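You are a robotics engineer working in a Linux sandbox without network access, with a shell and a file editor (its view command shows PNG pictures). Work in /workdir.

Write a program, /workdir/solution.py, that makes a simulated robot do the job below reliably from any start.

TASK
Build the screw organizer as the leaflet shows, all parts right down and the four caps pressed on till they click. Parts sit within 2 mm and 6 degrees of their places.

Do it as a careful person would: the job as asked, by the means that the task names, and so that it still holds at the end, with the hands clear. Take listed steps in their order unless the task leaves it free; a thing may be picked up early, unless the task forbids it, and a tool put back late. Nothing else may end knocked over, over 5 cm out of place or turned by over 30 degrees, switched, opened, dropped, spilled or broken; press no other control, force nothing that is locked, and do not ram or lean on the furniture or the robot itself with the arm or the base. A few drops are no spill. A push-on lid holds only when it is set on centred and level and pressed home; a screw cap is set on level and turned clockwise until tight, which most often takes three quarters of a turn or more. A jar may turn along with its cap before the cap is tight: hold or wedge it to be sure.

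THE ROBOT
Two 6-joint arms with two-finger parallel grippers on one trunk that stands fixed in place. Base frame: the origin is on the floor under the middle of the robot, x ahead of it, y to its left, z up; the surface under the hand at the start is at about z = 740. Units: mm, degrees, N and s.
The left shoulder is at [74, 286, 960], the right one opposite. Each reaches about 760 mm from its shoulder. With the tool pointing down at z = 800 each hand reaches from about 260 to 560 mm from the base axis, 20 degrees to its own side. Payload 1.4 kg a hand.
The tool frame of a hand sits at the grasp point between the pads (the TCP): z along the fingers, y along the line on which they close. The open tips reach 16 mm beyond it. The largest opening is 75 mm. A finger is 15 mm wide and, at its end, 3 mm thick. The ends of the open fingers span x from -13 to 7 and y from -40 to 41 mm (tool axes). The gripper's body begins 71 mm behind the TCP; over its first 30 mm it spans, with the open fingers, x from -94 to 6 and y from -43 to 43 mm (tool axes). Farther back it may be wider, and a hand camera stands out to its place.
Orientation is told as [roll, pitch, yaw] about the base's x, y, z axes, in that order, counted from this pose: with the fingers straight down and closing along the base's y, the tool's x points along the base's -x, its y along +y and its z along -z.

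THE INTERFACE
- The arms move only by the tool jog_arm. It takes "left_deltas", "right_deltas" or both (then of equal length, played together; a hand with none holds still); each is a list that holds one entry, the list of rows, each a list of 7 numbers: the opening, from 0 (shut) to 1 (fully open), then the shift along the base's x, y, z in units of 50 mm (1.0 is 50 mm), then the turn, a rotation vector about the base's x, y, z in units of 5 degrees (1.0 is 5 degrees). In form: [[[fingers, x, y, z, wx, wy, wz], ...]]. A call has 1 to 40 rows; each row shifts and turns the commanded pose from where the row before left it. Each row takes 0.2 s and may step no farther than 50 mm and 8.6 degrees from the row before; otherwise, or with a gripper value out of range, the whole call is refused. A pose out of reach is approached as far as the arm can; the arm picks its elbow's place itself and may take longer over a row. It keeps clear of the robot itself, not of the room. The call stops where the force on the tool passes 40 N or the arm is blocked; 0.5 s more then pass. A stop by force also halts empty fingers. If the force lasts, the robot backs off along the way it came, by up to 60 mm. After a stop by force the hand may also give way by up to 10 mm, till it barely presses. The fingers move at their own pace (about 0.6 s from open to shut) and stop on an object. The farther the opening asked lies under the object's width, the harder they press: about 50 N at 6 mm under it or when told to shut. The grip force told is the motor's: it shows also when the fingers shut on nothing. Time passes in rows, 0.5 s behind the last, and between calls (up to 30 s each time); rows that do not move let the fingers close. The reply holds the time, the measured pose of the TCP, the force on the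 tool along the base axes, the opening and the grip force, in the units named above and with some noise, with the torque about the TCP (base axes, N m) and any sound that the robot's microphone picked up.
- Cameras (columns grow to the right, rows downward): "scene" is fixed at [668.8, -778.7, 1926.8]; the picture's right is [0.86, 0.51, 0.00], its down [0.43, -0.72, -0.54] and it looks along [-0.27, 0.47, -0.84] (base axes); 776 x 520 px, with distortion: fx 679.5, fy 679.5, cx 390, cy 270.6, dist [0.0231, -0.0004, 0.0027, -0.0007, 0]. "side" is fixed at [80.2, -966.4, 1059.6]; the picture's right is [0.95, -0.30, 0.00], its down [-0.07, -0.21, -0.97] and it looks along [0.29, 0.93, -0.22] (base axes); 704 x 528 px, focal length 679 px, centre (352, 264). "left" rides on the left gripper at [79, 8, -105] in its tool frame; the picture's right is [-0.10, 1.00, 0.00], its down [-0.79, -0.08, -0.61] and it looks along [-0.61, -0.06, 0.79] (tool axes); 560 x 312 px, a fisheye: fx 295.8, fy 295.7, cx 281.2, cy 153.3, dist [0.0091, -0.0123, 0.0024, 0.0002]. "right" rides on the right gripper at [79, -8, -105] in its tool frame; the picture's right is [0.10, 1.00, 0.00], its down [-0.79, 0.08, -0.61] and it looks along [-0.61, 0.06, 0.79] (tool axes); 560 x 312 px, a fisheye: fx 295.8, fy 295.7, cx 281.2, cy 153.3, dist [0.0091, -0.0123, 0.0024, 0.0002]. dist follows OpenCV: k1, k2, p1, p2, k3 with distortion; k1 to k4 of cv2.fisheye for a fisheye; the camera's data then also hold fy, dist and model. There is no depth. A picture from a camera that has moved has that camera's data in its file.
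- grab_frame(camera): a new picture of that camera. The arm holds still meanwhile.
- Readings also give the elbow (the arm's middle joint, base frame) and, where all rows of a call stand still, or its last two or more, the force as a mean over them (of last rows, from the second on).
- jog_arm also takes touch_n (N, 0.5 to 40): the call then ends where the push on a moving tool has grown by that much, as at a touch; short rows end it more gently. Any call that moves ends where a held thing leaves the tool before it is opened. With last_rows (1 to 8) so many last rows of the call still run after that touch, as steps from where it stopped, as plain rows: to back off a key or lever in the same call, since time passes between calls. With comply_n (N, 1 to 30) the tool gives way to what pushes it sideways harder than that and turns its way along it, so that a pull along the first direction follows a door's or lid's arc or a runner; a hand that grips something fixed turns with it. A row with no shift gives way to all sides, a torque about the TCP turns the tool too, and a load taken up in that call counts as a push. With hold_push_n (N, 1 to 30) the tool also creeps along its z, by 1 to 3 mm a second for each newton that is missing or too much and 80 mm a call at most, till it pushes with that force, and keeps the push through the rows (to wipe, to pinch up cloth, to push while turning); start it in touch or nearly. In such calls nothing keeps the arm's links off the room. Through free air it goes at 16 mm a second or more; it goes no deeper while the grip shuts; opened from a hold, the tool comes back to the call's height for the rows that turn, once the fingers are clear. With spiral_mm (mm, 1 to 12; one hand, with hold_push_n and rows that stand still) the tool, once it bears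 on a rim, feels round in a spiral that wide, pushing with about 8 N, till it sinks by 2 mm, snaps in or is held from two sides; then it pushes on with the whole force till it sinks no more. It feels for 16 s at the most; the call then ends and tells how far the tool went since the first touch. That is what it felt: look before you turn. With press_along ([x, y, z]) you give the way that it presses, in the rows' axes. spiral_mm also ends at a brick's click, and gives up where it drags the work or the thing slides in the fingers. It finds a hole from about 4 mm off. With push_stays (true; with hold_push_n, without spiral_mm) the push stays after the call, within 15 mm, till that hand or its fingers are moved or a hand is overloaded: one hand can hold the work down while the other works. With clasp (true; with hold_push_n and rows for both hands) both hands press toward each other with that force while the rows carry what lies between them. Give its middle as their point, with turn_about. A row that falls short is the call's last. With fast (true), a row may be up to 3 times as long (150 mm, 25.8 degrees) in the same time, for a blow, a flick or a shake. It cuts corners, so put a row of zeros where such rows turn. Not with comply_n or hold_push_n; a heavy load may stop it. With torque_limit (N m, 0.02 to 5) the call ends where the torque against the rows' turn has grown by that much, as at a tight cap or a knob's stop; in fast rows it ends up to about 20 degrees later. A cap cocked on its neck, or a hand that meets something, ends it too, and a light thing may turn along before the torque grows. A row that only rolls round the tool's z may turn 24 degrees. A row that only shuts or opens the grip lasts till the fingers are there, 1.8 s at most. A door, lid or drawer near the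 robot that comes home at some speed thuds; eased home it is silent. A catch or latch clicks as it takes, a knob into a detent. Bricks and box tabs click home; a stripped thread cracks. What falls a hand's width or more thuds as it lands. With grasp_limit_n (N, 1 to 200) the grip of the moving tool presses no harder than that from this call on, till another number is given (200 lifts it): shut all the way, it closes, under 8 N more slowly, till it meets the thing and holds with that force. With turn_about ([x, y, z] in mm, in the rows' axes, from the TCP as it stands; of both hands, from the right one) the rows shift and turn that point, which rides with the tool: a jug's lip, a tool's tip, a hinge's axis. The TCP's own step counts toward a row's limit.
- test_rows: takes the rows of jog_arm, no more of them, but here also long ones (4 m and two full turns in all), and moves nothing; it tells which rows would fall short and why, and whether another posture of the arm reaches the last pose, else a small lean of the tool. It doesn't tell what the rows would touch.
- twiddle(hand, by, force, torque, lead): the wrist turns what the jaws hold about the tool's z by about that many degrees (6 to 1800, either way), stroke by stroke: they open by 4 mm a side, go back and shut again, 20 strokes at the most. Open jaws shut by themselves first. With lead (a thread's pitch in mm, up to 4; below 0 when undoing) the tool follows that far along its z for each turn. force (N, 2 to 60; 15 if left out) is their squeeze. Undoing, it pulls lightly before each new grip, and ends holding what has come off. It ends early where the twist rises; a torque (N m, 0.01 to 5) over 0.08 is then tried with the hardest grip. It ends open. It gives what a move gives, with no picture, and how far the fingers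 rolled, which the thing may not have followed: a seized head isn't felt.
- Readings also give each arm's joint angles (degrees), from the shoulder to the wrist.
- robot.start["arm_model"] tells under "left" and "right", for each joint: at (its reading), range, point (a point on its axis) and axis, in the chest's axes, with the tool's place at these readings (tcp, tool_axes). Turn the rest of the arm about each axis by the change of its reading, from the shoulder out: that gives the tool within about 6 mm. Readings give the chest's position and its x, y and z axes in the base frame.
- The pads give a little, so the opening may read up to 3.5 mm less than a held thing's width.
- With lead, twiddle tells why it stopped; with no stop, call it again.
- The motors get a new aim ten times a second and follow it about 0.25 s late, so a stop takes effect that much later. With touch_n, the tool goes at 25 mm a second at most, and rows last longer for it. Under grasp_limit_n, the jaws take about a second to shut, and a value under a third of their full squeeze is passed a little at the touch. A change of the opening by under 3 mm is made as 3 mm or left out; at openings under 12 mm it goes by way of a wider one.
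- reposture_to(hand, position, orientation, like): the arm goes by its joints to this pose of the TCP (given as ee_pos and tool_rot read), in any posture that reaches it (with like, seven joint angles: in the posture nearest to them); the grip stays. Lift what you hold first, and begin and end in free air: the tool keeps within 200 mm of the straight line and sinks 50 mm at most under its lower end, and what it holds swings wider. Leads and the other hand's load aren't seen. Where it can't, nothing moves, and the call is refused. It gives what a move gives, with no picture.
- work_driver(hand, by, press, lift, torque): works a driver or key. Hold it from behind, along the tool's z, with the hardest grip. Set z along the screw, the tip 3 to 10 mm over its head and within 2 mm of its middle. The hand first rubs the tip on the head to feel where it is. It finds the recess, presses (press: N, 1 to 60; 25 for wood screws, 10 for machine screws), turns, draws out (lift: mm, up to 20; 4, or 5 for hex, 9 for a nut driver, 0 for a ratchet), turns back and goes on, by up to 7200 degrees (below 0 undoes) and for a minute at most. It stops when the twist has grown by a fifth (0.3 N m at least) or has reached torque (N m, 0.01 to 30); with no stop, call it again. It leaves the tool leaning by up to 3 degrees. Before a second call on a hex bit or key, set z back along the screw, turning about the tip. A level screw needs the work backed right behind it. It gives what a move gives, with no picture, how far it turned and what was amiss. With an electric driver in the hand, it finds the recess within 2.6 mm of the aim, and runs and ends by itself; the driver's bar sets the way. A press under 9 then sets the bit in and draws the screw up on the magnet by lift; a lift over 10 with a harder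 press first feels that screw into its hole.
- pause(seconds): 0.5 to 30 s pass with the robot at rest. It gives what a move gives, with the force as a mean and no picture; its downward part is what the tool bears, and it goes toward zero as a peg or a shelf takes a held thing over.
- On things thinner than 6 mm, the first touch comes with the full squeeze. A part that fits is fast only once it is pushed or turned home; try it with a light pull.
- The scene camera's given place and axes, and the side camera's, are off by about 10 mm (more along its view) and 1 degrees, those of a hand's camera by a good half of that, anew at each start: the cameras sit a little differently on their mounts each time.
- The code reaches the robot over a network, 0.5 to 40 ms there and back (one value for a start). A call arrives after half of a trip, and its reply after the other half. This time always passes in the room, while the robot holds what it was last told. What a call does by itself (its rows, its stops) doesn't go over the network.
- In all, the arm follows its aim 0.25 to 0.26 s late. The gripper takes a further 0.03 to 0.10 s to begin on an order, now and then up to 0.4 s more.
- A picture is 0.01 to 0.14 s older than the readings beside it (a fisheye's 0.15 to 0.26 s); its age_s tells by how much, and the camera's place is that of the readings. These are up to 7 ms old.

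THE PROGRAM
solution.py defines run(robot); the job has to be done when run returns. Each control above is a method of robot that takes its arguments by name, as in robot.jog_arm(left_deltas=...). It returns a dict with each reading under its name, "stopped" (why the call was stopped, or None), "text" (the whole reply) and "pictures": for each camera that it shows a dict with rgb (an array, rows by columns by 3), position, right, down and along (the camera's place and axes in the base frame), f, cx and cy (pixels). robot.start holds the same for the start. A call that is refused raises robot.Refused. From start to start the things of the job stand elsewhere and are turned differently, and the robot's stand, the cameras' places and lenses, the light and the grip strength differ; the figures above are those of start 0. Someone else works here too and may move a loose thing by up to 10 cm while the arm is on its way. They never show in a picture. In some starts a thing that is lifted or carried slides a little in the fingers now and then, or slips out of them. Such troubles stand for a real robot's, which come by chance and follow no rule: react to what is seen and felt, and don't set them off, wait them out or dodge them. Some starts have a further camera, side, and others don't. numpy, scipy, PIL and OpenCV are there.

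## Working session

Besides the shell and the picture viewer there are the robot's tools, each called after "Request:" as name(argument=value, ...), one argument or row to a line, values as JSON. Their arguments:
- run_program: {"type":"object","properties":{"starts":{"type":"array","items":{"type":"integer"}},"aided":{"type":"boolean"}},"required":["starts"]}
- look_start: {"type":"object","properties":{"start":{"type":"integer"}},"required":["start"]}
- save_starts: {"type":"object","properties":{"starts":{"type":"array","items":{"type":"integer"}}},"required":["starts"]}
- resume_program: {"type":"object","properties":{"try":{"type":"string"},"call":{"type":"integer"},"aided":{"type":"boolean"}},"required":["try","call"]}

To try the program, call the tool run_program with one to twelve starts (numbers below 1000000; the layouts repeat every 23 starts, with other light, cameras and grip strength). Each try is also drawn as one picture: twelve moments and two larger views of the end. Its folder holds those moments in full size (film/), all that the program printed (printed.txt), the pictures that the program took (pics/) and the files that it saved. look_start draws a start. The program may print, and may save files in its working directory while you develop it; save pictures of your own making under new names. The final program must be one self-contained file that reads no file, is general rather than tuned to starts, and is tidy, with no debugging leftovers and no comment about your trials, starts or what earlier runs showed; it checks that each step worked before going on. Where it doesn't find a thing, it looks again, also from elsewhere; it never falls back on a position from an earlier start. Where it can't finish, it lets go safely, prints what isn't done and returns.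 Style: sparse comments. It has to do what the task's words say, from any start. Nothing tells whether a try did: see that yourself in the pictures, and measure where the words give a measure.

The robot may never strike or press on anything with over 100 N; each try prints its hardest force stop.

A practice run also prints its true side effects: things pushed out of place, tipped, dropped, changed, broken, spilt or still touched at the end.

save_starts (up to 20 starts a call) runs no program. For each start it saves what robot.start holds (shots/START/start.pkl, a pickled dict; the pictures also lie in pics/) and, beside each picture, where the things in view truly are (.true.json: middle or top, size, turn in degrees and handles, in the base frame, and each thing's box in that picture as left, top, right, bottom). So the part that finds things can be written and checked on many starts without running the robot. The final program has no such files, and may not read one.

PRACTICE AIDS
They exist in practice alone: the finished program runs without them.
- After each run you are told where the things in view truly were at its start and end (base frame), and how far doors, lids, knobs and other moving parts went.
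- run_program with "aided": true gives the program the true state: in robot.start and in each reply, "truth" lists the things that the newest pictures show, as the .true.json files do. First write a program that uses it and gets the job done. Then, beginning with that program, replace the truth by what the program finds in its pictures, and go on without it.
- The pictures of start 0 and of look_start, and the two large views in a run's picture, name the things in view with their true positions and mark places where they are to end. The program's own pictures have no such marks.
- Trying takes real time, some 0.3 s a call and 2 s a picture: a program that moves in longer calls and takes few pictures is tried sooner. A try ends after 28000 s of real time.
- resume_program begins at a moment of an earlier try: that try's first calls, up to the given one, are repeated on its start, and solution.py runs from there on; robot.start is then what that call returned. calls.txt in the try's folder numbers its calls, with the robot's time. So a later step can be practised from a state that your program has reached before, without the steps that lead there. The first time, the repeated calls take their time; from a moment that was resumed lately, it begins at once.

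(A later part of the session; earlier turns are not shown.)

```bash
cd /workdir && cat src/m_insert.py
```

```text
# ---------------------------------------------------------------- setting a part in

HOVER, DIP, WALL_SLOPE = 4, 5, 11


class Insertion:
    """Sets the part that an arm holds into a site, watched by its own camera and the other hand's."""

    def __init__(self, handler, planner, arm, site):
        self.handler, self.scene, self.mover, self.arm, self.site = handler, handler.scene, handler.mover, arm, site
        self.part, self.kind = arm.part, arm.part.kind
        reach = planner.place(arm, self.kind, site, self.mover.room(), inv(squared(arm.grip, arm.planned))[None], np.array([arm.width]))
        arm.grip, arm.planned = arm.grip @ inv(reach.twins[0]), arm.planned @ inv(reach.twins[0])
        arm.take(arm.read)
        self.release, self.lean = reach.stances[0]
        keys = move(site, self.kind.keys)
        self.mates = [p for key in keys for p in self.scene.parts
                      if p.kind is self.kind.mate and p.site is not None and norm(p.site[:2, 3] - key[:2]) < 40]
        self.near = self.mates or [p for p in self.scene.parts if p.kind is self.kind is LONG_DIVIDER and p.home and on_base(site)]
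        self.rims, self.sloped = self.kind.rims_at(site), self.kind in WALLS and on_base(site)
        self.first = norm(move(self.scene.kit, keys) - arm.chain.root).argmin()
        self.cameras, self.grip, self.entered = [arm], arm.grip, np.zeros(len(keys), bool)

    def goal(self, height):
        """The part's pose at a height over the site, in line with its mates; those it has entered it draws upright."""
        T = shift(Z, height) @ self.site
        if self.mates:
            keys, limit = move(T, self.kind.keys), np.where(self.entered, self.kind.mate.play.max(), 4)[:, None]
            off = np.array([move(mate.T @ inv(mate.site), key) for mate, key in zip(self.mates, keys)]) - keys
            wanted = keys + np.clip(off, -limit, limit)
            swing = np.cross(unit(keys[-1] - keys[0]), unit(wanted[-1] - wanted[0]))
            T = nudge(T, np.r_[(wanted - keys).mean(0) * [1, 1, 0], swing * Z])
        return leaned(self.kind, T, self.lean)

    def crossing(self, rim):
        """The pose at a rim and which keys pass it. A wall goes in by one corner and leans on that post for room."""
        T, keys = self.goal(self.rims[rim]), self.kind.keys
        if not self.sloped:
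            return T, np.ones(len(keys), bool)
        k, side = (self.first + rim) % 2, np.sign(keys[self.first, 0])
        slope = turn(Y, side * WALL_SLOPE / norm(keys[1] - keys[0]) / DEG)
        return T @ shift(X, side * (-2, 1)[rim]) @ pose(keys[k]) @ slope @ pose(-keys[k]), np.arange(2) == k

    def tool_for(self, T):
        return T @ inv(self.arm.grip)

    def drift(self):
        """How the keys move for a radian of the shoulder."""
        arm = self.arm
        return slopes(lambda q: move(arm.model.tool(q) @ arm.grip, self.kind.keys).mean(1), arm.q)[:, 1]

    def hover(self, rim, aside):
        """The tool pose from which the shoulder alone dips the keys through a rim, and the errors against it."""
        arm, keys, way = self.arm, self.kind.keys, self.drift()
        T, passing = self.crossing(rim)
        q = arm.model.solve(self.tool_for(pose(self.site[:3, :2] @ aside) @ T))
        tool = arm.model.tool(q + SHOULDER_JOINT * HOVER / way[2])
        allowed = 0.5 * self.kind.play * np.where(passing, 1, 2.5)[:, None]

        def errors(tools):
            off = move(tools @ arm.grip, keys) - move(tool @ arm.grip, keys)
            level = (off - off[..., 2:] * way / way[2]) @ self.site[:3, :2] / allowed
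            return np.concatenate([level.reshape(off.shape[:-2] + (-1,)), off[..., 2] / 2,
                                   gap(tools, tool)[..., 3:] / (1.5 * DEG)], -1)

        return tool, errors

    def offset(self, rim):
        """Where the keys that pass a rim are against it, in the site's axes."""
        T, passing = self.crossing(rim)
        return (move(self.part.T, self.kind.keys) - move(T, self.kind.keys))[passing].mean(0) @ self.site[:3, :3]

    def height(self):
        return (self.kind.foot(self.part.T) - self.kind.foot(self.site))[2, 3]

    def bundle(self, views):
        arm, mates = self.arm, self.near
        tool = views[0].T @ inv(arm.model.mount())
        self.part.T = tool @ arm.grip
        return Bundle([self.part] + mates, [tool[:3, 3]] + [m.kind.foot(m.site)[:3, 3] for m in mates],
                      [tool @ squared(arm.grip, arm.planned)] + [m.site for m in mates],
                      [spread((0.8, 0.6, 0.8), (0.8, 1, 0.8), tool)] + [m.kind.slack(m.site) for m in mates],
                      views, self.scene.bodies(self.part, *mates))

    def doubt(self, views, rim):
        """How loosely some views would fix the keys against their places, measured by the play."""
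        bundle, total = self.bundle(views), []
        cov = bundle.foresee()
        for k, key in enumerate(move(self.part.T, self.kind.keys)):
            K = bundle.change(0, key) - (bundle.change(1 + k, key) if self.mates else 0)
            K = self.site[:3, :3].T @ K[:3] / np.r_[self.kind.play, 1][:, None]
            total.append(np.trace(K @ cov @ K.T))
        return np.sqrt(np.average(total, weights=0.15 + self.crossing(rim)[1]))

    def post_watcher(self, rim):
        """Brings the other hand's camera to where it adds most to what the own one sees."""
        arm, other, (T, passing) = self.arm, self.arm.other, self.crossing(rim)
        keys = move(T, self.kind.keys)[passing]
        spot, nearest = keys.mean(0), 140 + norm(keys - keys.mean(0)).max()
        poses = [shift(Z, HOVER) @ T] + [self.goal(h) for h in (self.release or -self.kind.press, self.release, self.rims[0] + 40)]
        q = np.vstack([arm.model.rough(self.tool_for(np.array(poses)), LEAST_BEND), arm.q])

        def aim(hand, camera, bodies):
            L = lever(spot, camera[:3, 3])
            hand.lens.T, hand.lens.cov = camera, L @ spread(0.15, 0.1) @ L.T
            hand.lens.blockers = bodies
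            return hand.lens

        def cost(q, cameras):
            to = cameras[:, :3, 3] - spot
            return norm(to) / 130 + (unit(to) @ unit(own.eye - spot)) ** 2 + 1.5 * RANDOM.random(len(q))

        own, other.asked = aim(arm, arm.model.tool(q[0]) @ arm.model.mount(), arm.bodies(q[0])), 0
        busy = self.mover.cloud(arm, q)
        bands = [(3, 25), (25, 60)] if self.kind is CAP else [(12, 40), (40, 75)]
        postures, cameras = map(np.concatenate, zip(*(
            self.mover.vantages(other, spot, (nearest, 420), band, cost, 20, busy) for band in bands)))
        doubts = np.array([self.doubt([own, aim(other, camera, arm.bodies(q[0]) + other.bodies(posture))], rim)
                           for posture, camera in zip(postures, cameras)])
        note('  watcher', np.sort(doubts)[::10], len(doubts), 'own', self.doubt([own], rim).round(2))
        arm.take(arm.read)
        if any(self.mover.try_go(other, postures[k]) for k in np.argsort(doubts)[:6]):
            self.cameras = [arm, other]
        elif len(self.cameras) == 1:
            self.cameras = [arm, *self.scene.mounts]

    def measure(self, afresh=False):
        """Finds the part in the hand and its mates in new pictures; afresh, it may have slid."""
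        arm, views = self.arm, self.scene.shoot(*self.cameras)
        if not any(view.placed and view.fisheye for view in views):
            raise Trouble('the kit is not where it was')
        for again in (afresh, True):
            if again:
                self.handler.regrip(arm, views, 1.5, 2.5)
            found, sought = self.bundle(views).fit()
            note('   bundle', found / (sought + 5), gap(inv(arm.tool) @ self.part.T @ inv(arm.planned), np.eye(4)) / np.repeat([1, DEG], 3),
                 *[gap(m.T, m.site) / np.repeat([1, DEG], 3) for m in self.near])
            if found[0] > 0.45 * (sought[0] + 5):
                arm.grip = inv(arm.tool) @ self.part.T
                break
        else:
            arm.take(arm.read)
            self.give_up('is not seen in the hand')
        if (found < 0.35 * sought - 10).any():
            self.give_up('has a neighbour out of place')
        if norm(move(arm.grip, self.kind.keys) - move(self.grip, self.kind.keys)).max() > 12:
            raise Trouble(f'the {self.kind.name} has slid in the hand')

    def line_up(self, rim, aside):
        for look in range(6):
            tool, errors = self.hover(rim, aside)
            note('  lineup', errors(self.arm.tool))
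            if look and abs(errors(self.arm.tool)).max() < 0.9 + 0.35 * look:
                return
            far = apart(tool, self.arm.tool)[0] > 4
            if far:
                self.arm.line(tool, 25)
            if not self.arm.trim(errors, 2 if far else 5) and not far:
                return
            self.measure()
        if abs(errors(self.arm.tool)).max() > 7:
            self.give_up('is held up')

    def pass_rim(self, rim):
        """Dips the keys through a rim. Each miss tells where the gap is not, and so where to try next."""
        arm, play = self.arm, self.kind.play
        gaps, odds, aside = RANDOM.standard_t(3, (400, 2)) * 0.4, np.ones(400), np.zeros(2)
        for attempt in range(6):
            self.line_up(rim, aside)
            for deeper in (0, 3):
                arm.dip(-(self.offset(rim)[2] + DIP + deeper) / self.drift()[2], False)
                felt = -self.offset(rim)[2]
                self.measure()
                note(' DIP', self.kind.name, rim, attempt, 'felt %.1f seen %.1f' % (felt, -self.offset(rim)[2]), self.offset(rim), aside)
                if self.offset(rim)[2] < -2.2:
                    self.entered |= self.crossing(rim)[1]
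                    return
            odds *= np.where((abs(gaps - self.offset(rim)[:2]) < 0.8 * play).all(1), 0.3, 1)
            likely = (abs(gaps[:, None] - gaps) < 0.6 * play).all(2) @ odds
            aside = gaps[likely.argmax()]
            arm.dip((HOVER - self.offset(rim)[2]) / self.drift()[2], True)
            if attempt == 2:
                self.post_watcher(rim)
                self.measure(True)
        self.give_up('does not go in')

    def give_up(self, reason):
        self.arm.misses += 1
        for part in self.near:
            part.home = False
        raise Trouble(f'the {self.kind.name} {reason}')

    def lower(self, height):
        self.arm.line(self.tool_for(self.goal(height)), 25, False)

    def seat(self):
        """Lowers the part and presses it home, unless the hand has no room to go that far."""
        arm = self.arm
        if self.sloped:
            for _ in range(3):
                self.lower(EARLY)
                self.measure()
                note(' LOWER seen %.1f' % self.height())
                if self.height() < EARLY + 4:
                    break
            else:
                self.give_up('jams between the posts')
        if self.release:
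            return
        self.lower(-1.5)
        if self.kind is CAP and self.mates:
            self.handler.bear_down(arm, self.part.T[:3, 3], (6, 13, 19, 24, 28))
            return
        for force in (4, 9, 15):
            if self.height() > 3:
                self.lower(-1.5)
            arm.press(-force * Z, arm.tool[:3, 3])
            felt, f = self.height(), arm.force
            self.measure()
            note(' PRESS', force, 'felt %.1f seen %.1f' % (felt, self.height()), f, False)
            if self.height() < 0.8:
                break
        arm.rest(3)
        if self.height() > 8:
            self.give_up('jams on its way down')

    def run(self):
        arm, part = self.arm, self.part
        part.clicks_before = self.scene.clicks
        self.mover.come(arm, self.tool_for(self.crossing(0)[0]), Z, 12)
        for rim in range(len(self.rims)):
            if not rim or self.sloped:
                self.post_watcher(rim)
                self.measure(True)
            self.pass_rim(rim)
        self.seat()
        part.site = self.site
        self.handler.open(arm)
        self.mover.leave(arm, upward(arm.tool))
        return self.scene.shoot(*self.cameras)
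```

```bash
cd /workdir && sed -n 1,200p src/b_models.py | sed -n 75,200p; sed -n 1,150p src/d_arm.py
```

```text
class Kind:
    """A kind of part; twins are the turns that leave it looking the same.

    On its way into a site it passes rims at the given heights, where its keys must be in line with its
    mates to within play (along and across).
    """

    def __init__(self, name, solid, twins, sites, pinches, stock, mate, rims, keys, play):
        self.name, self.solid, self.twins, self.pinches, self.mate, self.rims = name, solid, twins, pinches, mate, rims
        self.material, self.press = solid.adds[0].material, 28 if name == 'cap' else 15
        self.sites = [pose(p) @ turn(Z, yaw) for p, yaw in sites]
        self.keys, self.play = np.array(keys, float), np.array(play)
        self.stock = [pose([x, y, MAT_Z - solid.low[2]]) @ turn(Z, 90) for x, y in stock]
        self.stores = self.stock or [pose([x, -HOLDER_Y, 25]) for x in STOCK] * (name == 'cap')

    def rims_at(self, site):
        return [RACK_DEPTH] if self.stock and not on_base(site) else self.rims

    def foot(self, T):
        return T @ shift(Z, self.solid.low[2])

    def slack(self, site):
        """The covariance, about its foot, of a part that rests in a site."""
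        along, across = 0.6 * self.play
        swing = across / self.solid.high[0] / DEG
        return spread((along, across, 0.2), (0.6, min(swing, 0.6), swing), site)

    def graded(self, G, widths):
        """Those of some grasps that hold: tool poses in the part's frame, widths between the pads, costs for a weak hold."""
        def overlap(k):
            faces = (move(G[k], PAD + s * (widths[k, None, None] / 2 - 0.5) * Y) for s in SIGNS)
            return 4 * np.min([self.solid.holds(face).sum(1) for face in faces], 0)

        area = np.concatenate([overlap(k) for k in batches(np.arange(len(G)), 200)])
        ok = (area >= 30) & (move(inv(G), self.solid.corners)[..., 2].min(1) > -52)
        G, widths, area = G[ok], widths[ok], area[ok]
        return G, widths, 25 / area + (33 / area) ** 4 + (norm(G[:, :2, 3]) / 70) ** 2 + 2 * (widths > 60)

    def grasps(self):
        rows = [(axis, way, anchor - back * way, np.full(3, width)) for axis, width, anchors, backs, step in self.pinches
                for way in move(turn(axis, np.arange(0, 360, step)), np.roll(axis, 1)[None])[:, 0]
                for anchor in anchors for back in backs]
        axes, ways, places, widths = np.array(rows, float).transpose(1, 0, 2)
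        return self.graded(frame(axes, ways, places), widths[:, 0])


def panel(name, material, length, height, notches, sites, stock, mate, rims, play, key=None):
    a, h = length / 2, height / 2
    solid = Solid(box(span(a), span(3), span(h), material),
                  *[box(span(3.85, x), span(3), zs, material, True) for x, zs in notches])
    along = np.linspace(10 - a, a - 10, int(length / 12))
    rim = np.vstack([grid(along, [0], (8 - h, h - 8)), grid((8 - a, a - 8), [0], (-8, 8))])
    twins = turn(Z, (0, 180)) if notches else products(turn(Z, (0, 180)), turn(X, (0, 180)))
    pinches = [(Y, 6, rim, (0, 6), 7.5)] + [(s * Z, height, grid(along[1::2], [0], [0]), (13.7, 16), 7.5) for s in SIGNS]
    return Kind(name, solid, twins, sites, pinches, stock, mate, rims, grid(span(key or a), [0], [-h]), play)


POST = Kind('corner post',
            Solid(box(span(12), span(12), (-23, 35), WALNUT), box(span(7), span(7), (-35, -23), WALNUT),
                  box((6, 12), span(3.5), (-23, 35), WALNUT, True), box(span(3.5), (6, 12), (-23, 35), WALNUT, True),
                  rod(0, 0, 4, (23, 35), WALNUT, True)),
            turn(Z, [0]), [((x, y, BASE_Z + 23), 90 * k) for k, (x, y) in enumerate(CORNERS)],
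            [(axis, 24, grid([0], [0], heights), backs, 7.5) for axis in (X, Y, -X, -Y)
             for heights, backs in (((29, 20, 8, -4, -15), (0, 7)), ((32, -19), (12,)))]
            + [(s * Z, 70, [np.zeros(3)], (6, 10, 14), 2.5) for s in SIGNS], [], None, [12],
            grid(span(7), span(7), [-35]), (0.5, 0.5))
LONG_DIVIDER = panel('long divider', CHERRY, 191, 56, [(s * NOTCH_Y, (1.5, 28)) for s in SIGNS],
                     [((s * GROOVE_X, 0, GROOVE_Z + 28), 90) for s in SIGNS], [(x, -RACK_Y) for x in STOCK[2:]],
                     None, [4], (1, 0.8))
CROSS_DIVIDER = panel('cross divider', CHERRY, 131, 52, [(s * GROOVE_X, (-26, 1)) for s in SIGNS],
                      [((0, s * NOTCH_Y, BASE_Z + 26), 0) for s in SIGNS], [(x, -RACK_Y) for x in STOCK[:2]],
                      LONG_DIVIDER, [52, 25.5], (0.85, 0.85), GROOVE_X)
LONG_WALL = panel('long wall', PINE, 187, 57, [], [((s * 70, 0, BASE_Z + 28.5), 90) for s in SIGNS],
                  [(x, RACK_Y) for x in STOCK[2:]], POST, [58, 58], (2, 0.5))
SHORT_WALL = panel('short wall', PINE, 127, 57, [], [((0, s * 100, BASE_Z + 28.5), 0) for s in SIGNS],
                   [(x, RACK_Y) for x in STOCK[:2]], POST, [58, 58], (2, 0.5))
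CAP = Kind('cap', Solid(rod(0, 0, (14.9, 14.9, 10, 3), (-6, 5, 6.7, 8), WALNUT),
                        rod(0, 0, (2.6, 3.8, 3.8), (-14, -12.6, -6), PINE)),
           turn(Z, np.arange(0, 360, 15)), [((x, y, BASE_Z + 58 + 6), 0) for x, y in CORNERS],
           [(s * Y, 30, [np.zeros(3)], (5, 8, 11, 14), 7.5) for s in SIGNS], [], POST, [8], [(0, 0, -14)], (0.7, 0.7))
CAP_TIPPED = 34
WALLS = (LONG_WALL, SHORT_WALL)
ORDER = (POST, LONG_DIVIDER, CROSS_DIVIDER, *WALLS, CAP)


class Part(Body):
    """One loose part. T is None while it is not known where it is.

    site is the place that it was let go in, and home tells that it was found right down in it.
    clicks_before counts the clicks that had been heard when it was brought there.
    """

    def __init__(self, kind, T=None):
        super().__init__(kind.solid, T)
        self.kind, self.site, self.fails, self.clicks_before = kind, None, 0, 0
        self.held = self.home = False
        self.views, self.certain = [], T is not None

    def settle(self, fit, views):
        """Takes the pose found in some pictures."""
        self.T, self.views = fit.T, seeing(views, self.kind, fit.T)
        self.certain = fit.quality > (0.55 if self.kind.stock else 0.68) and fit.lead > 22 and len(self.views) > 1


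# ---------------------------------------------------------------- arm kinematics

SHOULDER, UPPER, FORE, KINK, WRIST = 20.0, 264.0, 252.2, 13.76 * DEG, 74.0
TCP_IN_WRIST = np.array([44.0, 0, 166.2])
FLIP = np.array([-1, 1, -1])
TABLE_HEIGHT = 740


class Chain:
    """Six joints: swing, shoulder, elbow, wrist pitch, wrist lean and tool roll (radians, robot's base frame)."""

    def __init__(self, model, chest, side):
        self.root = np.array([*np.add(model['point'][0], chest)[:2], model['point'][1][2] + chest[2]])
        self.sign, self.zero = np.array([side, 1, 1, 1, side, side]), np.array([0, 0, 0, 0, 90, 0])
        ends = (np.delete(np.array(model['range']), 2, 0).T - self.zero) * self.sign * DEG
        self.low, self.high = ends.min(0), ends.max(0)
        self.low[2], self.low[4], self.high[4] = KINK + 10.5 * DEG, -84 * DEG, 84 * DEG

    def links(self, q, stretch=np.zeros(6)):
        """Frames of the upper arm, the forearm, the wrist and the tool."""
        a, b, c, d, e, f = np.moveaxis(np.asarray(q) / DEG, -1, 0)
        upper = pose(self.root) @ turn(Z, a) @ shift(X, SHOULDER + stretch[..., 0]) @ turn(Y, b)
        fore = upper @ shift(Z, UPPER + stretch[..., 1]) @ turn(Y, c - KINK / DEG)
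        wrist = fore @ shift(Z, FORE + stretch[..., 2]) @ turn(Y, d + KINK / DEG) @ pose(WRIST * Z + stretch[..., 3:])
        return upper, fore, wrist, wrist @ turn(X, e) @ turn(Z, f) @ pose(TCP_IN_WRIST)

    def tool(self, q):
        return self.links(q)[3]

    def solve(self, T, least_bend=0):
        """Joint angles for tool poses; one that needs a straighter elbow is drawn in toward the shoulder."""
        R = T[..., :3, :3]
        w = T[..., :3, 3] - R @ TCP_IN_WRIST - self.root
        swing = np.arctan2(w[..., 1], w[..., 0])
        c, s = np.cos(swing)[..., None], np.sin(swing)[..., None]
        out, across, up = c * R[..., 0, :] + s * R[..., 1, :], c * R[..., 1, :] - s * R[..., 0, :], R[..., 2, :]
        pitch = np.arctan2(out[..., 2], up[..., 2]) % (2 * np.pi)
        r, z = norm(w[..., :2]) - SHOULDER - WRIST * np.sin(pitch), w[..., 2] - WRIST * np.cos(pitch)
        bend = np.arccos(np.clip((r * r + z * z - UPPER ** 2 - FORE ** 2) / (2 * UPPER * FORE), -1, np.cos(least_bend)))
        shoulder = np.arctan2(r, z) - np.arctan2(FORE * np.sin(bend), UPPER + FORE * np.cos(bend))
        return np.stack([swing, shoulder, bend + KINK, pitch - shoulder - bend - KINK,
                         -np.arcsin(np.clip(across[..., 2], -1, 1)), np.arctan2(across[..., 0], across[..., 1])], -1)

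    def room(self, q):
        """Degrees left to the nearest joint limit or to a nearly straight elbow."""
        return np.minimum((q - self.low) * [1, 1, 0.5, 1, 1, 1], self.high - q).min(-1) / DEG

    @staticmethod
    def load(q):
        """About what gravity puts on each joint, in N m."""
        pitch = q[..., 1:4].sum(-1)
        wrist = np.sin(pitch) * (1.05 + 0.71 * np.cos(q[..., 4]))
        elbow = wrist + 5.7 * np.sin(q[..., 1] + q[..., 2] - KINK)
        none = np.zeros_like(pitch)
        return np.stack([none, elbow + 9.45 * np.sin(q[..., 1]), elbow, wrist, 0.71 * np.sin(q[..., 4]) * np.cos(pitch), none], -1)


def told_pose(place, angles):
    T = pose(place)
    T[:3, :3] = Rotation.from_euler('xyz', angles, degrees=True).as_matrix() * FLIP
    return T


def read_pose(reply, hand):
    return told_pose(reply[hand + '_ee_pos'], reply[hand + '_tool_rot'])


class Calibration:
    """A Kalman filter for all that sets the true arm off from its readings, fed by its own camera.

    The rows of x: the stand, joint zeros, sag, play taken up by gravity, link lengths, the camera's mount,
    and joint errors that hold only near the present posture.
    """

    def __init__(self, chain, mount):
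        self.chain, self.nominal_mount = chain, mount
        self.kit = pose([450, 0, TABLE_HEIGHT])
        lengths, angles = np.ones(6), np.full(6, DEG)
        both = np.r_[lengths[:3], angles[:3]]
        self.x = np.array([both * [0, 0, 0, 0, -.6, 0], 0 * angles, angles * [0, .055, .025, .08, .02, 0],
                           angles * [0, 0, 0, .16, .14, 0], 0 * lengths, 0 * both, 0 * angles])
        self.sd = np.array([both * [20, 20, 3, .4, .6, 1.2], angles * [.01, .7, .7, 2.2, 2.2, 2.6],
                            angles * [0, .03, .03, .08, .06, 0], angles * [0, 0, 0, .08, .08, 0], lengths,
                            both * [6, 6, 7, .6, .6, .7], angles * [.04, .03, .03, .08, .1, .06]])
        self.P = np.diag(self.sd.ravel() ** 2)

    def _offsets(self, q, x):
        load = self.chain.load(q)
        return x[..., 1, :] + x[..., 2, :] * load + x[..., 3, :] * np.tanh(5 * load) + x[..., 6, :]

    def _stand(self, x):
        root = pose(self.chain.root)
        return inv(self.kit) @ nudge(root, x[..., 0, :]) @ inv(root)

    @property
    def stand(self):
        return self._stand(self.x)

    def links(self, q, x=None):
        x = self.x if x is None else x
        stand = self._stand(x)
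        return [stand @ T for T in self.chain.links(q + self._offsets(q, x), x[..., 4, :])]

    def tool(self, q):
        return self.links(q)[3]

    def mount(self, x=None):
        return nudge(self.nominal_mount, (self.x if x is None else x)[..., 5, :])

    def rough(self, T, least_bend=0):
        """Joint angles for tool poses, good to a millimetre or two."""
        q = self.chain.solve(inv(self.stand) @ T, least_bend)
        return q - self._offsets(q, self.x)

    def solve(self, T):
        aim = T
        for _ in range(4):
            q = self.rough(aim, 13 * DEG)
            aim = nudge(aim, gap(T, self.tool(q)))
        return q

    def predict(self, measure):
        """A pose as a function of the state: its value, covariance and Jacobian."""
        steps = np.maximum(self.sd.ravel(), 1e-6) * 1e-3
        poses = measure(self.x + np.vstack([0 * steps, np.diag(steps)]).reshape(-1, *self.x.shape))
        J = (gap(poses[1:], poses[0]) / steps[:, None]).T
        cov = J @ self.P @ J.T
        return poses[0], cov + np.diag(np.diag(cov)) * 0.05 ** 2 + spread(0.12, 0.02), J

    def update(self, T, cov, J, fit):
        pull = np.linalg.inv(cov)
        gain = self.P @ J.T @ pull
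        self.x = self.x + (gain @ gap(fit.T, T)).reshape(self.x.shape)
        self.P = self.P - gain @ (cov - fit.cov) @ gain.T
        self.P = (self.P + self.P.T) / 2

    def slide(self, offset):
        self.kit = self.kit @ offset
        self.P = self.P + np.diag((self.sd * np.r_[0.1, [0.02] * 5, 1][:, None]).ravel() ** 2)

    def drift(self, travel):
        keep = np.ones_like(self.x)
        keep[6] = 0.9 * np.exp(-abs(travel) / (8 * DEG))
        self.x = self.x * keep
        keep = keep.ravel()
        self.P = self.P * np.outer(keep, keep) + np.diag((1 - keep ** 2 + 0.002 ** 2) * self.sd.ravel() ** 2)
```

```bash
cd /workdir && cat src/k_handle.py src/g_room.py
```

```text
# ---------------------------------------------------------------- taking, passing and letting go

GIVE = 4


def upward(tool):
    """The most upward way in the plane of the pads."""
    return unit(Z - tool[:3, 1] * tool[2, 1])


def squared(grip, planned):
    """A part's pose in the tool frame as the pads allow it: slid and turned between them, but not leaning."""
    return nudge(np.eye(4), gap(grip @ inv(planned), np.eye(4)) * [1, 0, 1, 0, 1, 0]) @ planned


def refit(solid, T, pivot, cov, views, others, tries=1):
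    """Fits a part whose doubt is told about a pivot pose, with a wider doubt if the first fit is poor."""
    local, best = inv(pivot) @ T, None
    near = min(norm(T[:3, 3] - view.eye) / view.f[0] for view in views)
    for scale in 9 ** np.arange(tries):
        mm = np.sqrt(scale * (np.diag(cov)[:3].max() + np.diag(cov)[3:].max() * solid.radius ** 2))
        fit = fit_bodies(lambda U: [Body(solid, U @ local)], pivot, cov * scale, views, others, *stages_for(0.7 * mm / near))
        fit.T = fit.T @ local
        if best is None or fit.score > best.score + 0.05 * best.count:
            best = fit
        if best.quality > 0.6:
            break
    return best


class Handler:
    """Picks parts up, passes them from hand to hand and lets them go."""

    def __init__(self, scene, mover):
        self.scene, self.mover = scene, mover

    def sight(self, arm, part, mm, degrees):
        """Refines a resting part's pose by the hand's own camera."""
        views, lean = self.scene.shoot(arm), 0.6 if levelled(part.T, 5) is not None else degrees
        fit = refit(part.solid, part.T, part.T, spread((mm, mm, 0.5), (lean, lean, degrees)), views, self.scene.bodies(part), 2)
        note('  sight', gap(fit.T, part.T) / np.repeat([1, DEG], 3), 'q %.2f n %d' % (fit.quality, fit.count))
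        if fit.quality > 0.45:
            part.T = fit.T
        elif fit.count > 20:
            part.certain = False
            raise Trouble(f'the {part.kind.name} is not where it was')

    def regrip(self, arm, views, mm, degrees):
        """Refines how the part lies between the pads; it may also have swung round between them."""
        part, others = arm.part, self.scene.bodies(arm.part)
        T, cov = arm.tool @ squared(arm.grip, arm.planned), spread((mm, 0.4, mm), (0.5, degrees, 0.5), arm.tool)
        fit = refit(part.solid, T, arm.tool, cov, views, others, 3)
        for angle in (-15, 15, -30, 30) * bool(fit.quality < 0.55):
            swung = refit(part.solid, nudge(T, np.r_[0, 0, 0, arm.tool[:3, 1] * angle * DEG]), arm.tool, 4 * cov, views, others, 2)
            fit = swung if swung.score > fit.score + 10 + 0.1 * fit.count else fit
        note('  regrip', gap(inv(arm.tool) @ fit.T, arm.grip) / np.repeat([1, DEG], 3), 'q %.2f n %d' % (fit.quality, fit.count), 'grip', gap(inv(arm.tool) @ fit.T, arm.planned) / np.repeat([1, DEG], 3))
        if fit.quality > 0.4 and fit.count > 22:
            arm.grip, part.T = inv(arm.tool) @ fit.T, fit.T

    def close(self, hold, part, seen):
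        """Shuts the fingers on a part seen at a pose; the pads square it up."""
        arm, planned = hold.arm, inv(hold.G)
        grip = squared(inv(arm.tool) @ seen, planned)
        arm.set_fingers(0)
        note('  closed', arm.opening, hold.width, gap(grip, planned) / np.repeat([1, DEG], 3))
        if not hold.width - GIVE < arm.opening < hold.width + 2:
            arm.set_fingers(opened(hold.width))
            part.certain = False
            raise Trouble(f'the fingers did not close on the {part.kind.name}')
        arm.part, arm.grip, arm.width, arm.planned, arm.misses, part.held = part, grip, hold.width, planned, 0, True
        arm.take(arm.read)

    def pick(self, hold, part, T):
        """Takes a part by a grasp told for its pose T, which may be a twin of its own or lean a little."""
        arm, before = hold.arm, part.T
        local, up = inv(part.T) @ T, upward(T @ hold.G)
        arm.asked = opened(hold.width, apart(local, part.kind.twins)[1].min())
        above = inv(part.T) @ self.mover.come(arm, T @ hold.G, up, 30)
        self.sight(arm, part, 2, 3)
        if norm(move(part.T, part.solid.corners) - move(before, part.solid.corners)).max() > 9:
            raise Trouble(f'the {part.kind.name} has shifted')
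        part.certain = False
        if apart(arm.tool, part.T @ above)[0] > 4:
            arm.line(part.T @ above)
        arm.reach(shift(up, 10) @ part.T @ local @ hold.G, within=3)
        self.sight(arm, part, 0.7, 1.5)
        arm.reach(part.T @ local @ hold.G, 25)
        self.close(hold, part, part.T @ local)
        self.draw_out(arm, up)
        self.regrip(arm, self.scene.shoot(arm), 1, 2)

    def draw_out(self, arm, up):
        """Lifts a part off its place, with a light pull if it sticks."""
        start, goal = arm.tool, self.mover.clear(arm, arm.tool, up, 20)
        for pull in (5, 9, None):
            if arm.line(goal, 60) or gap(arm.tool, start)[:3] @ up > 16:
                return
            note('  STICKS', gap(arm.tool, start)[:3], arm.force)
            if pull:
                arm.press(pull * up, arm.tool[:3, 3])
        self.open(arm)
        raise Trouble('a part does not come off its place')

    def hand_over(self, giver, taker, meetings):
        a, b, part = giver.arm, taker.arm, giver.arm.part
        b.asked = opened(taker.width)
        self.mover.park(b)
        for T in meetings:
            if self.mover.try_go(a, a.model.solve(T @ giver.G)):
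                self.mover.approach(b, part.T @ taker.G @ shift(Z, -BACK_OFF))
                break
        else:
            raise Trouble('no way to a place where the hands can meet')
        fingers = gripper(inv(a.grip), a.opening, FINGER_SEEN)[:2]
        off = np.eye(4)
        for back, mm, degrees in ((18, 2.5, 1.5), (0, 0.8, 0.7)):
            view, = self.scene.shoot(b)
            view.blockers = b.bodies()
            seen = off @ part.T
            fit = refit(part.solid, seen, seen, spread(mm, degrees), [view], [Body(f.solid, seen @ f.T) for f in fingers], 2)
            note('  meet', gap(fit.T, seen) / np.repeat([1, DEG], 3), 'q %.2f n %d' % (fit.quality, fit.count))
            if fit.quality > 0.4:
                off = fit.T @ inv(part.T)
            b.reach(off @ part.T @ taker.G @ shift(Z, -back), 30)
        self.close(taker, part, off @ part.T)
        self.open(a)
        part.held = True
        a.line(a.tool @ shift(Z, -BACK_OFF))
        self.regrip(b, self.scene.shoot(b), 1, 2)

    def open(self, arm):
        arm.rest()
        arm.part.held, arm.part.certain, arm.part = False, False, None
        arm.set_fingers(opened(arm.width))

    def put_down(self, arm, tool):
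        self.mover.come(arm, tool, Z)
        arm.line(tool, 25, False)
        self.open(arm)
        self.mover.leave(arm, Z)

    def haul(self, arm, tool, mm):
        """Draws the whole kit toward the robot, by the ridge between the base's grooves."""
        arm.asked = 2 * GROOVE_X - 3
        self.mover.come(arm, tool, Z, 20)
        self.scene.shoot(arm)
        arm.reach(shift(Z, 9) @ tool, 30)
        arm.line(shift(Z, -1) @ tool, 20, False)
        arm.set_fingers(0)
        note('  haul', gap(arm.tool, tool) / np.repeat([1, DEG], 3), arm.opening)
        arm.drag(shift(X, -mm) @ arm.tool)
        arm.set_fingers(2 * GROOVE_X - 3)
        arm.line(shift(Z, 25) @ arm.tool)

    def bear_down(self, arm, point, forces):
        """Presses harder step by step, until a part clicks or the hand begins to slide off."""
        start, clicks = move(inv(arm.tool), point), arm.clicks
        for force in forces:
            arm.press(-force * Z, move(arm.tool, start))
            moved = move(arm.tool, start) - point
            note(' BEAR', force, moved, arm.force, arm.clicks > clicks)
            if arm.clicks > clicks or norm(moved[:2]) > 4 + abs(moved[2]) / 2:
                break
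        arm.rest(3)

    def push(self, arm, tool, depth, force):
        """Pushes a part down with the shut fingertips. Gives a picture of it afterwards."""
        arm.asked = 0
        self.mover.come(arm, tool, Z, 20, depth + force)
        self.scene.shoot(arm)
        arm.reach(shift(Z, 5) @ tool, 30)
        arm.line(shift(Z, -depth - 1) @ tool, 25, False)
        self.bear_down(arm, move(arm.tool, TIP * Z), np.linspace(4, force, int(force / 6) + 1))
        self.mover.leave(arm, Z)
        return self.scene.shoot(arm)


# ---------------------------------------------------------------- moving without touching anything

LEAFLET_X, BEAM_X, BEAM_TOP = 186, 168, 120
LEAST_BEND, SHOULDER_X = 20 * DEG, 130
HANDS_APART, LIMBS_APART, BACK_OFF = 32, 52, 50
NOBODY = (np.full((1, 3), 1e4),) * 3


class Room:
    """The height of all that stands on and round the table, on a millimetre grid, widened by several margins."""

    HALF = np.array([420, 600])

    def __init__(self, bodies, kit, slid):
        cells = np.ogrid[-self.HALF[0]:self.HALF[0] + 1, -self.HALF[1]:self.HALF[1] + 1]
        ahead, x, y = (np.float32(row[0] * cells[0] + row[1] * cells[1] + row[3]) for row in (kit[0], slid[0], slid[1]))
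        leaflet = np.clip((x - LEAFLET_X) * 2, 0, 250) * (abs(y) < 250)
        height = np.float32(functools.reduce(np.maximum, [
            BEAM_TOP * (ahead < BEAM_X), leaflet, 2000 * (x > 395), 165 * (y > 475) * (x > -165), 70 * (y < -440)]))
        for body in bodies:
            for piece in body.solid.adds:
                corners = move(body.T, piece.corners)
                cells = np.clip(np.round(corners[:, :2] + self.HALF), 0, 2 * self.HALF).astype(np.int32)
                low, high = cells.min(0), cells.max(0) + 1
                patch = np.zeros(high - low, np.float32)
                cv2.fillConvexPoly(patch, cv2.convexHull((cells - low)[:, ::-1].copy()), float(corners[:, 2].max()))
                area = height[low[0]:high[0], low[1]:high[1]]
                np.maximum(area, patch, out=area)
        self.maps = {r: cv2.dilate(height, cv2.getStructuringElement(cv2.MORPH_ELLIPSE if r < 6 else cv2.MORPH_RECT,
                                                                     (2 * r + 1,) * 2)) for r in (2, 5, 9, 18)}

    def above(self, points, margin):
        """How far the lowest of each set of points lies above what is within a margin of it."""
        cells = np.clip(points[..., :2] + self.HALF + 0.5, 0, 2 * self.HALF).astype(np.int32)
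        return (points[..., 2] - self.maps[margin][cells[..., 0], cells[..., 1]]).min(-1)


class Mover:
    """Routes and viewpoints for the arms."""

    def __init__(self, scene):
        self.scene, self.rooms = scene, {}

    def room(self, *but):
        return self.room_of([b for b in self.scene.bodies(*but) if not getattr(b, 'held', False)])

    def room_of(self, bodies):
        key = np.round([b.T for b in bodies] + [self.scene.kit / 30], 1).tobytes()
        if key not in self.rooms:
            self.rooms = {**dict(list(self.rooms.items())[-2:]), key: Room(bodies, self.scene.kit, self.scene.slid)}
        return self.rooms[key]

    @staticmethod
    def cloud(arm, q):
        """Points on the fingers, on the hand with its load as that may slide and swing, and on the arm."""
        fingers, hand, limbs = arm.points(q, arm.gape)
        if arm.part is not None:
            load = np.vstack(move(turn(Y, span(6)) @ arm.grip, arm.part.solid.skin(12)))
            hand = np.concatenate([hand, move(arm.model.tool(q), load) - 6 * Z], -2)
        return fingers, hand, limbs

    def spare(self, arm, q, others=None):
        """Millimetres to spare beyond the margins for free travel, at each posture. others: the other arm's cloud."""
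        fingers, hand, limbs = self.cloud(arm, q)
        room = self.room()
        spare = np.min([room.above(fingers, 9) - 10, room.above(hand, 18) - 12, room.above(limbs, 18) - 15,
                        move(self.scene.kit, np.concatenate([fingers, hand], 1))[..., 0].min(1) - SHOULDER_X], 0)
        ok = spare > -20
        spare[ok] = np.minimum(spare[ok], between((fingers[ok, ::3], hand[ok], limbs[ok]),
                                                  others or self.cloud(arm.other, arm.other.q)))
        return spare

    def route(self, arm, goal):
        """Joint waypoints to a posture, or None."""
        def raised(q, mm):
            return arm.model.rough(shift(Z, mm) @ arm.model.tool(q), LEAST_BEND)

        def length(way):
            return norm(np.diff([arm.q, *way], axis=0) * [2, 2, 2, 1, 1, 0.6]).sum()

        ends = np.minimum(self.spare(arm, np.array([arm.q, goal])), 0)
        ups = [[[]] + [[raised(q, mm)] for mm in (50, 110)] for q in (arm.q, goal)]
        middles = [[]] + [[np.r_[swing, parked(arm)[1:4], q[4:] * k]] for q in (arm.q, goal) for k in (0, 1)
                          for swing in (arm.q[0], goal[0], parked(arm)[0])]
        ways = [a + m + b + [goal] for a in ups[0] for b in ups[1] for m in middles]
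        ways.sort(key=length)
        wild = (arm.q + goal) / 2 + RANDOM.normal(size=(80, 6)) * 30 * DEG
        ways += sorted([ups[0][1] * (k % 2) + [q] + ups[1][1] * (k % 2) + [goal] for k, q in enumerate(wild)], key=length)
        for way in ways:
            if len(way) > 1 and arm.chain.room(np.array(way[:-1])).min() < 2:
                continue
            path = interpolate([arm.q, *way], 1.5)
            gone = [np.r_[0, np.cumsum(abs(np.diff(p, axis=0)).max(1))] / DEG for p in (path, path[::-1])]
            least = np.minimum(np.where(gone[0] < 12, ends[0], 0), np.where(gone[1][::-1] < 12, ends[1], 0)) - 1.5
            if all((self.spare(arm, path[k::4]) > least[k::4]).all() for k in (1, 3, 0, 2) if k < len(path)):
                return way

    def go(self, arm, goal):
        """Travels to a posture; the other arm makes way if it has to."""
        self.make_way(arm, goal[None])
        if not self.try_go(arm, goal):
            self.park(arm.other)
            if not self.try_go(arm, goal):
                raise Trouble(f'no free way for the {arm.hand} arm')

    def try_go(self, arm, goal):
        if abs(goal - arm.q).max() < 0.3 * DEG:
            return True
        way = self.route(arm, goal)
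        if way is not None:
            arm.travel(way)
        return way is not None

    def park(self, arm):
        if abs(arm.q - parked(arm)).max() > 5 * DEG and not self.try_go(arm, parked(arm)):
            raise Trouble(f'no free way back for the {arm.hand} arm')

    def make_way(self, arm, q):
        """Parks the other arm if it is too near to some postures."""
        if between(self.cloud(arm, q), self.cloud(arm.other, arm.other.q)).min() < 0:
            self.park(arm.other)

    def separate(self, arm):
        """Takes an empty hand a little away from the other arm, if it is too near to it."""
        others = self.cloud(arm.other, arm.other.q)
        if distance(self.cloud(arm, arm.q[None])[0], np.vstack(others[:2]))[0] < 20:
            arm.line(self.clear(arm, arm.tool, -arm.tool[:3, 2], BACK_OFF))
        elif between(self.cloud(arm, arm.q[None]), others)[0] < -8:
            q = arm.q + RANDOM.normal(size=(150, 6)) * 3 * DEG * np.linspace(0, 1, 150)[:, None]
            own = self.spare(arm, q, NOBODY)
            q = q[(own >= min(own[0], 0)) & (arm.chain.room(q) >= min(arm.chain.room(arm.q), 2))]
            arm.travel([q[between(self.cloud(arm, q), others).argmax()]])

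    def clear(self, arm, T, way, least=15):
        """The nearest tool pose along a way from T from which the arm may travel freely."""
        q = arm.model.rough(shift(way, np.arange(least, least + 100, 5)) @ T, LEAST_BEND)
        count = max(np.cumprod(arm.chain.room(q) > 1).sum(), 1)
        return arm.model.tool(q[np.minimum(self.spare(arm, q[:count], NOBODY), 2).argmax()])

    def come(self, arm, T, way, least=15, beyond=0):
        """Travels to where a straight move to the tool pose T, or beyond it, can begin, and gives that pose."""
        start, end = self.clear(arm, T, way, least), shift(way, -beyond) @ T
        self.make_way(arm, arm.model.rough(nudge(end, np.outer(np.linspace(0, 1, 5), gap(start, end))), LEAST_BEND))
        self.go(arm, arm.model.solve(start))
        return start

    def approach(self, arm, T):
        """Travels to a tool pose close to the other hand, the last of the way along the fingers."""
        backs = T @ shift(Z, -np.arange(0, 100, 10))
        q = arm.model.rough(backs)
        count = max(np.cumprod(arm.chain.room(q) > 1).sum(), 1)
        k = np.minimum(self.spare(arm, q[:count]), 2).argmax()
        if not self.try_go(arm, arm.model.solve(backs[k])):
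            raise Trouble('no free way to the other hand')
        if k:
            arm.line(T)

    def leave(self, arm, way, least=15):
        return arm.line(self.clear(arm, arm.tool, way, least), 60)

    def vantages(self, arm, target, distances, elevations, cost, count, others=None):
        """Free postures from which the hand's camera looks at a point, cheapest first, with the camera's poses."""
        n = 6000
        up, around = RANDOM.uniform(*elevations, n) * DEG, RANDOM.uniform(0, 2 * np.pi, n)
        back = np.stack([np.cos(up) * np.cos(around), np.cos(up) * np.sin(around), np.sin(up)], 1)
        cameras = frame(RANDOM.normal(size=(n, 3)) - Z * 2 * np.cos(up)[:, None], -back,
                        target + back * RANDOM.uniform(*distances, (n, 1)))
        cameras = cameras @ pose(w=RANDOM.uniform((-19, -12, 0), (-11, 12, 0), (n, 3)) * DEG)
        q = arm.model.rough(cameras @ inv(arm.model.mount()))
        ok = arm.chain.room(q) > 6
        q, cameras = q[ok], cameras[ok]
        order = np.argsort(cost(q, cameras) + norm(q - arm.q) * 0.15)
        found = []
        for k in batches(order[:600], 40):
            found += list(k[self.spare(arm, q[k], others) > 3])
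            if len(found) >= count:
                break
        return q[found[:count]], cameras[found[:count]]


def distance(sets, others):
    """The least distance of each set of points from some others, up to 80 mm."""
    others = others.reshape(-1, 3)
    near = ((sets > others.min(0) - 80) & (sets < others.max(0) + 80)).all(-1)
    gaps = np.full(near.shape, 80.0)
    if near.any():
        gaps[near] = np.minimum(cKDTree(others).query(sets[near], distance_upper_bound=80)[0], 80)
    return gaps.min(-1)


def between(own, other):
    """Millimetres to spare between one arm's clouds and all of the other arm's."""
    hand, other_hand = np.concatenate(own[:2], -2), np.concatenate(other[:2], -2)
    return np.min([distance(hand, other_hand) - HANDS_APART, distance(own[2], other_hand) - LIMBS_APART,
                   distance(np.concatenate([hand, own[2]], -2), other[2]) - LIMBS_APART], 0)


def parked(arm):
    return np.array([arm.side * 22, 0, 92, 72, 0, 0]) * DEG
```

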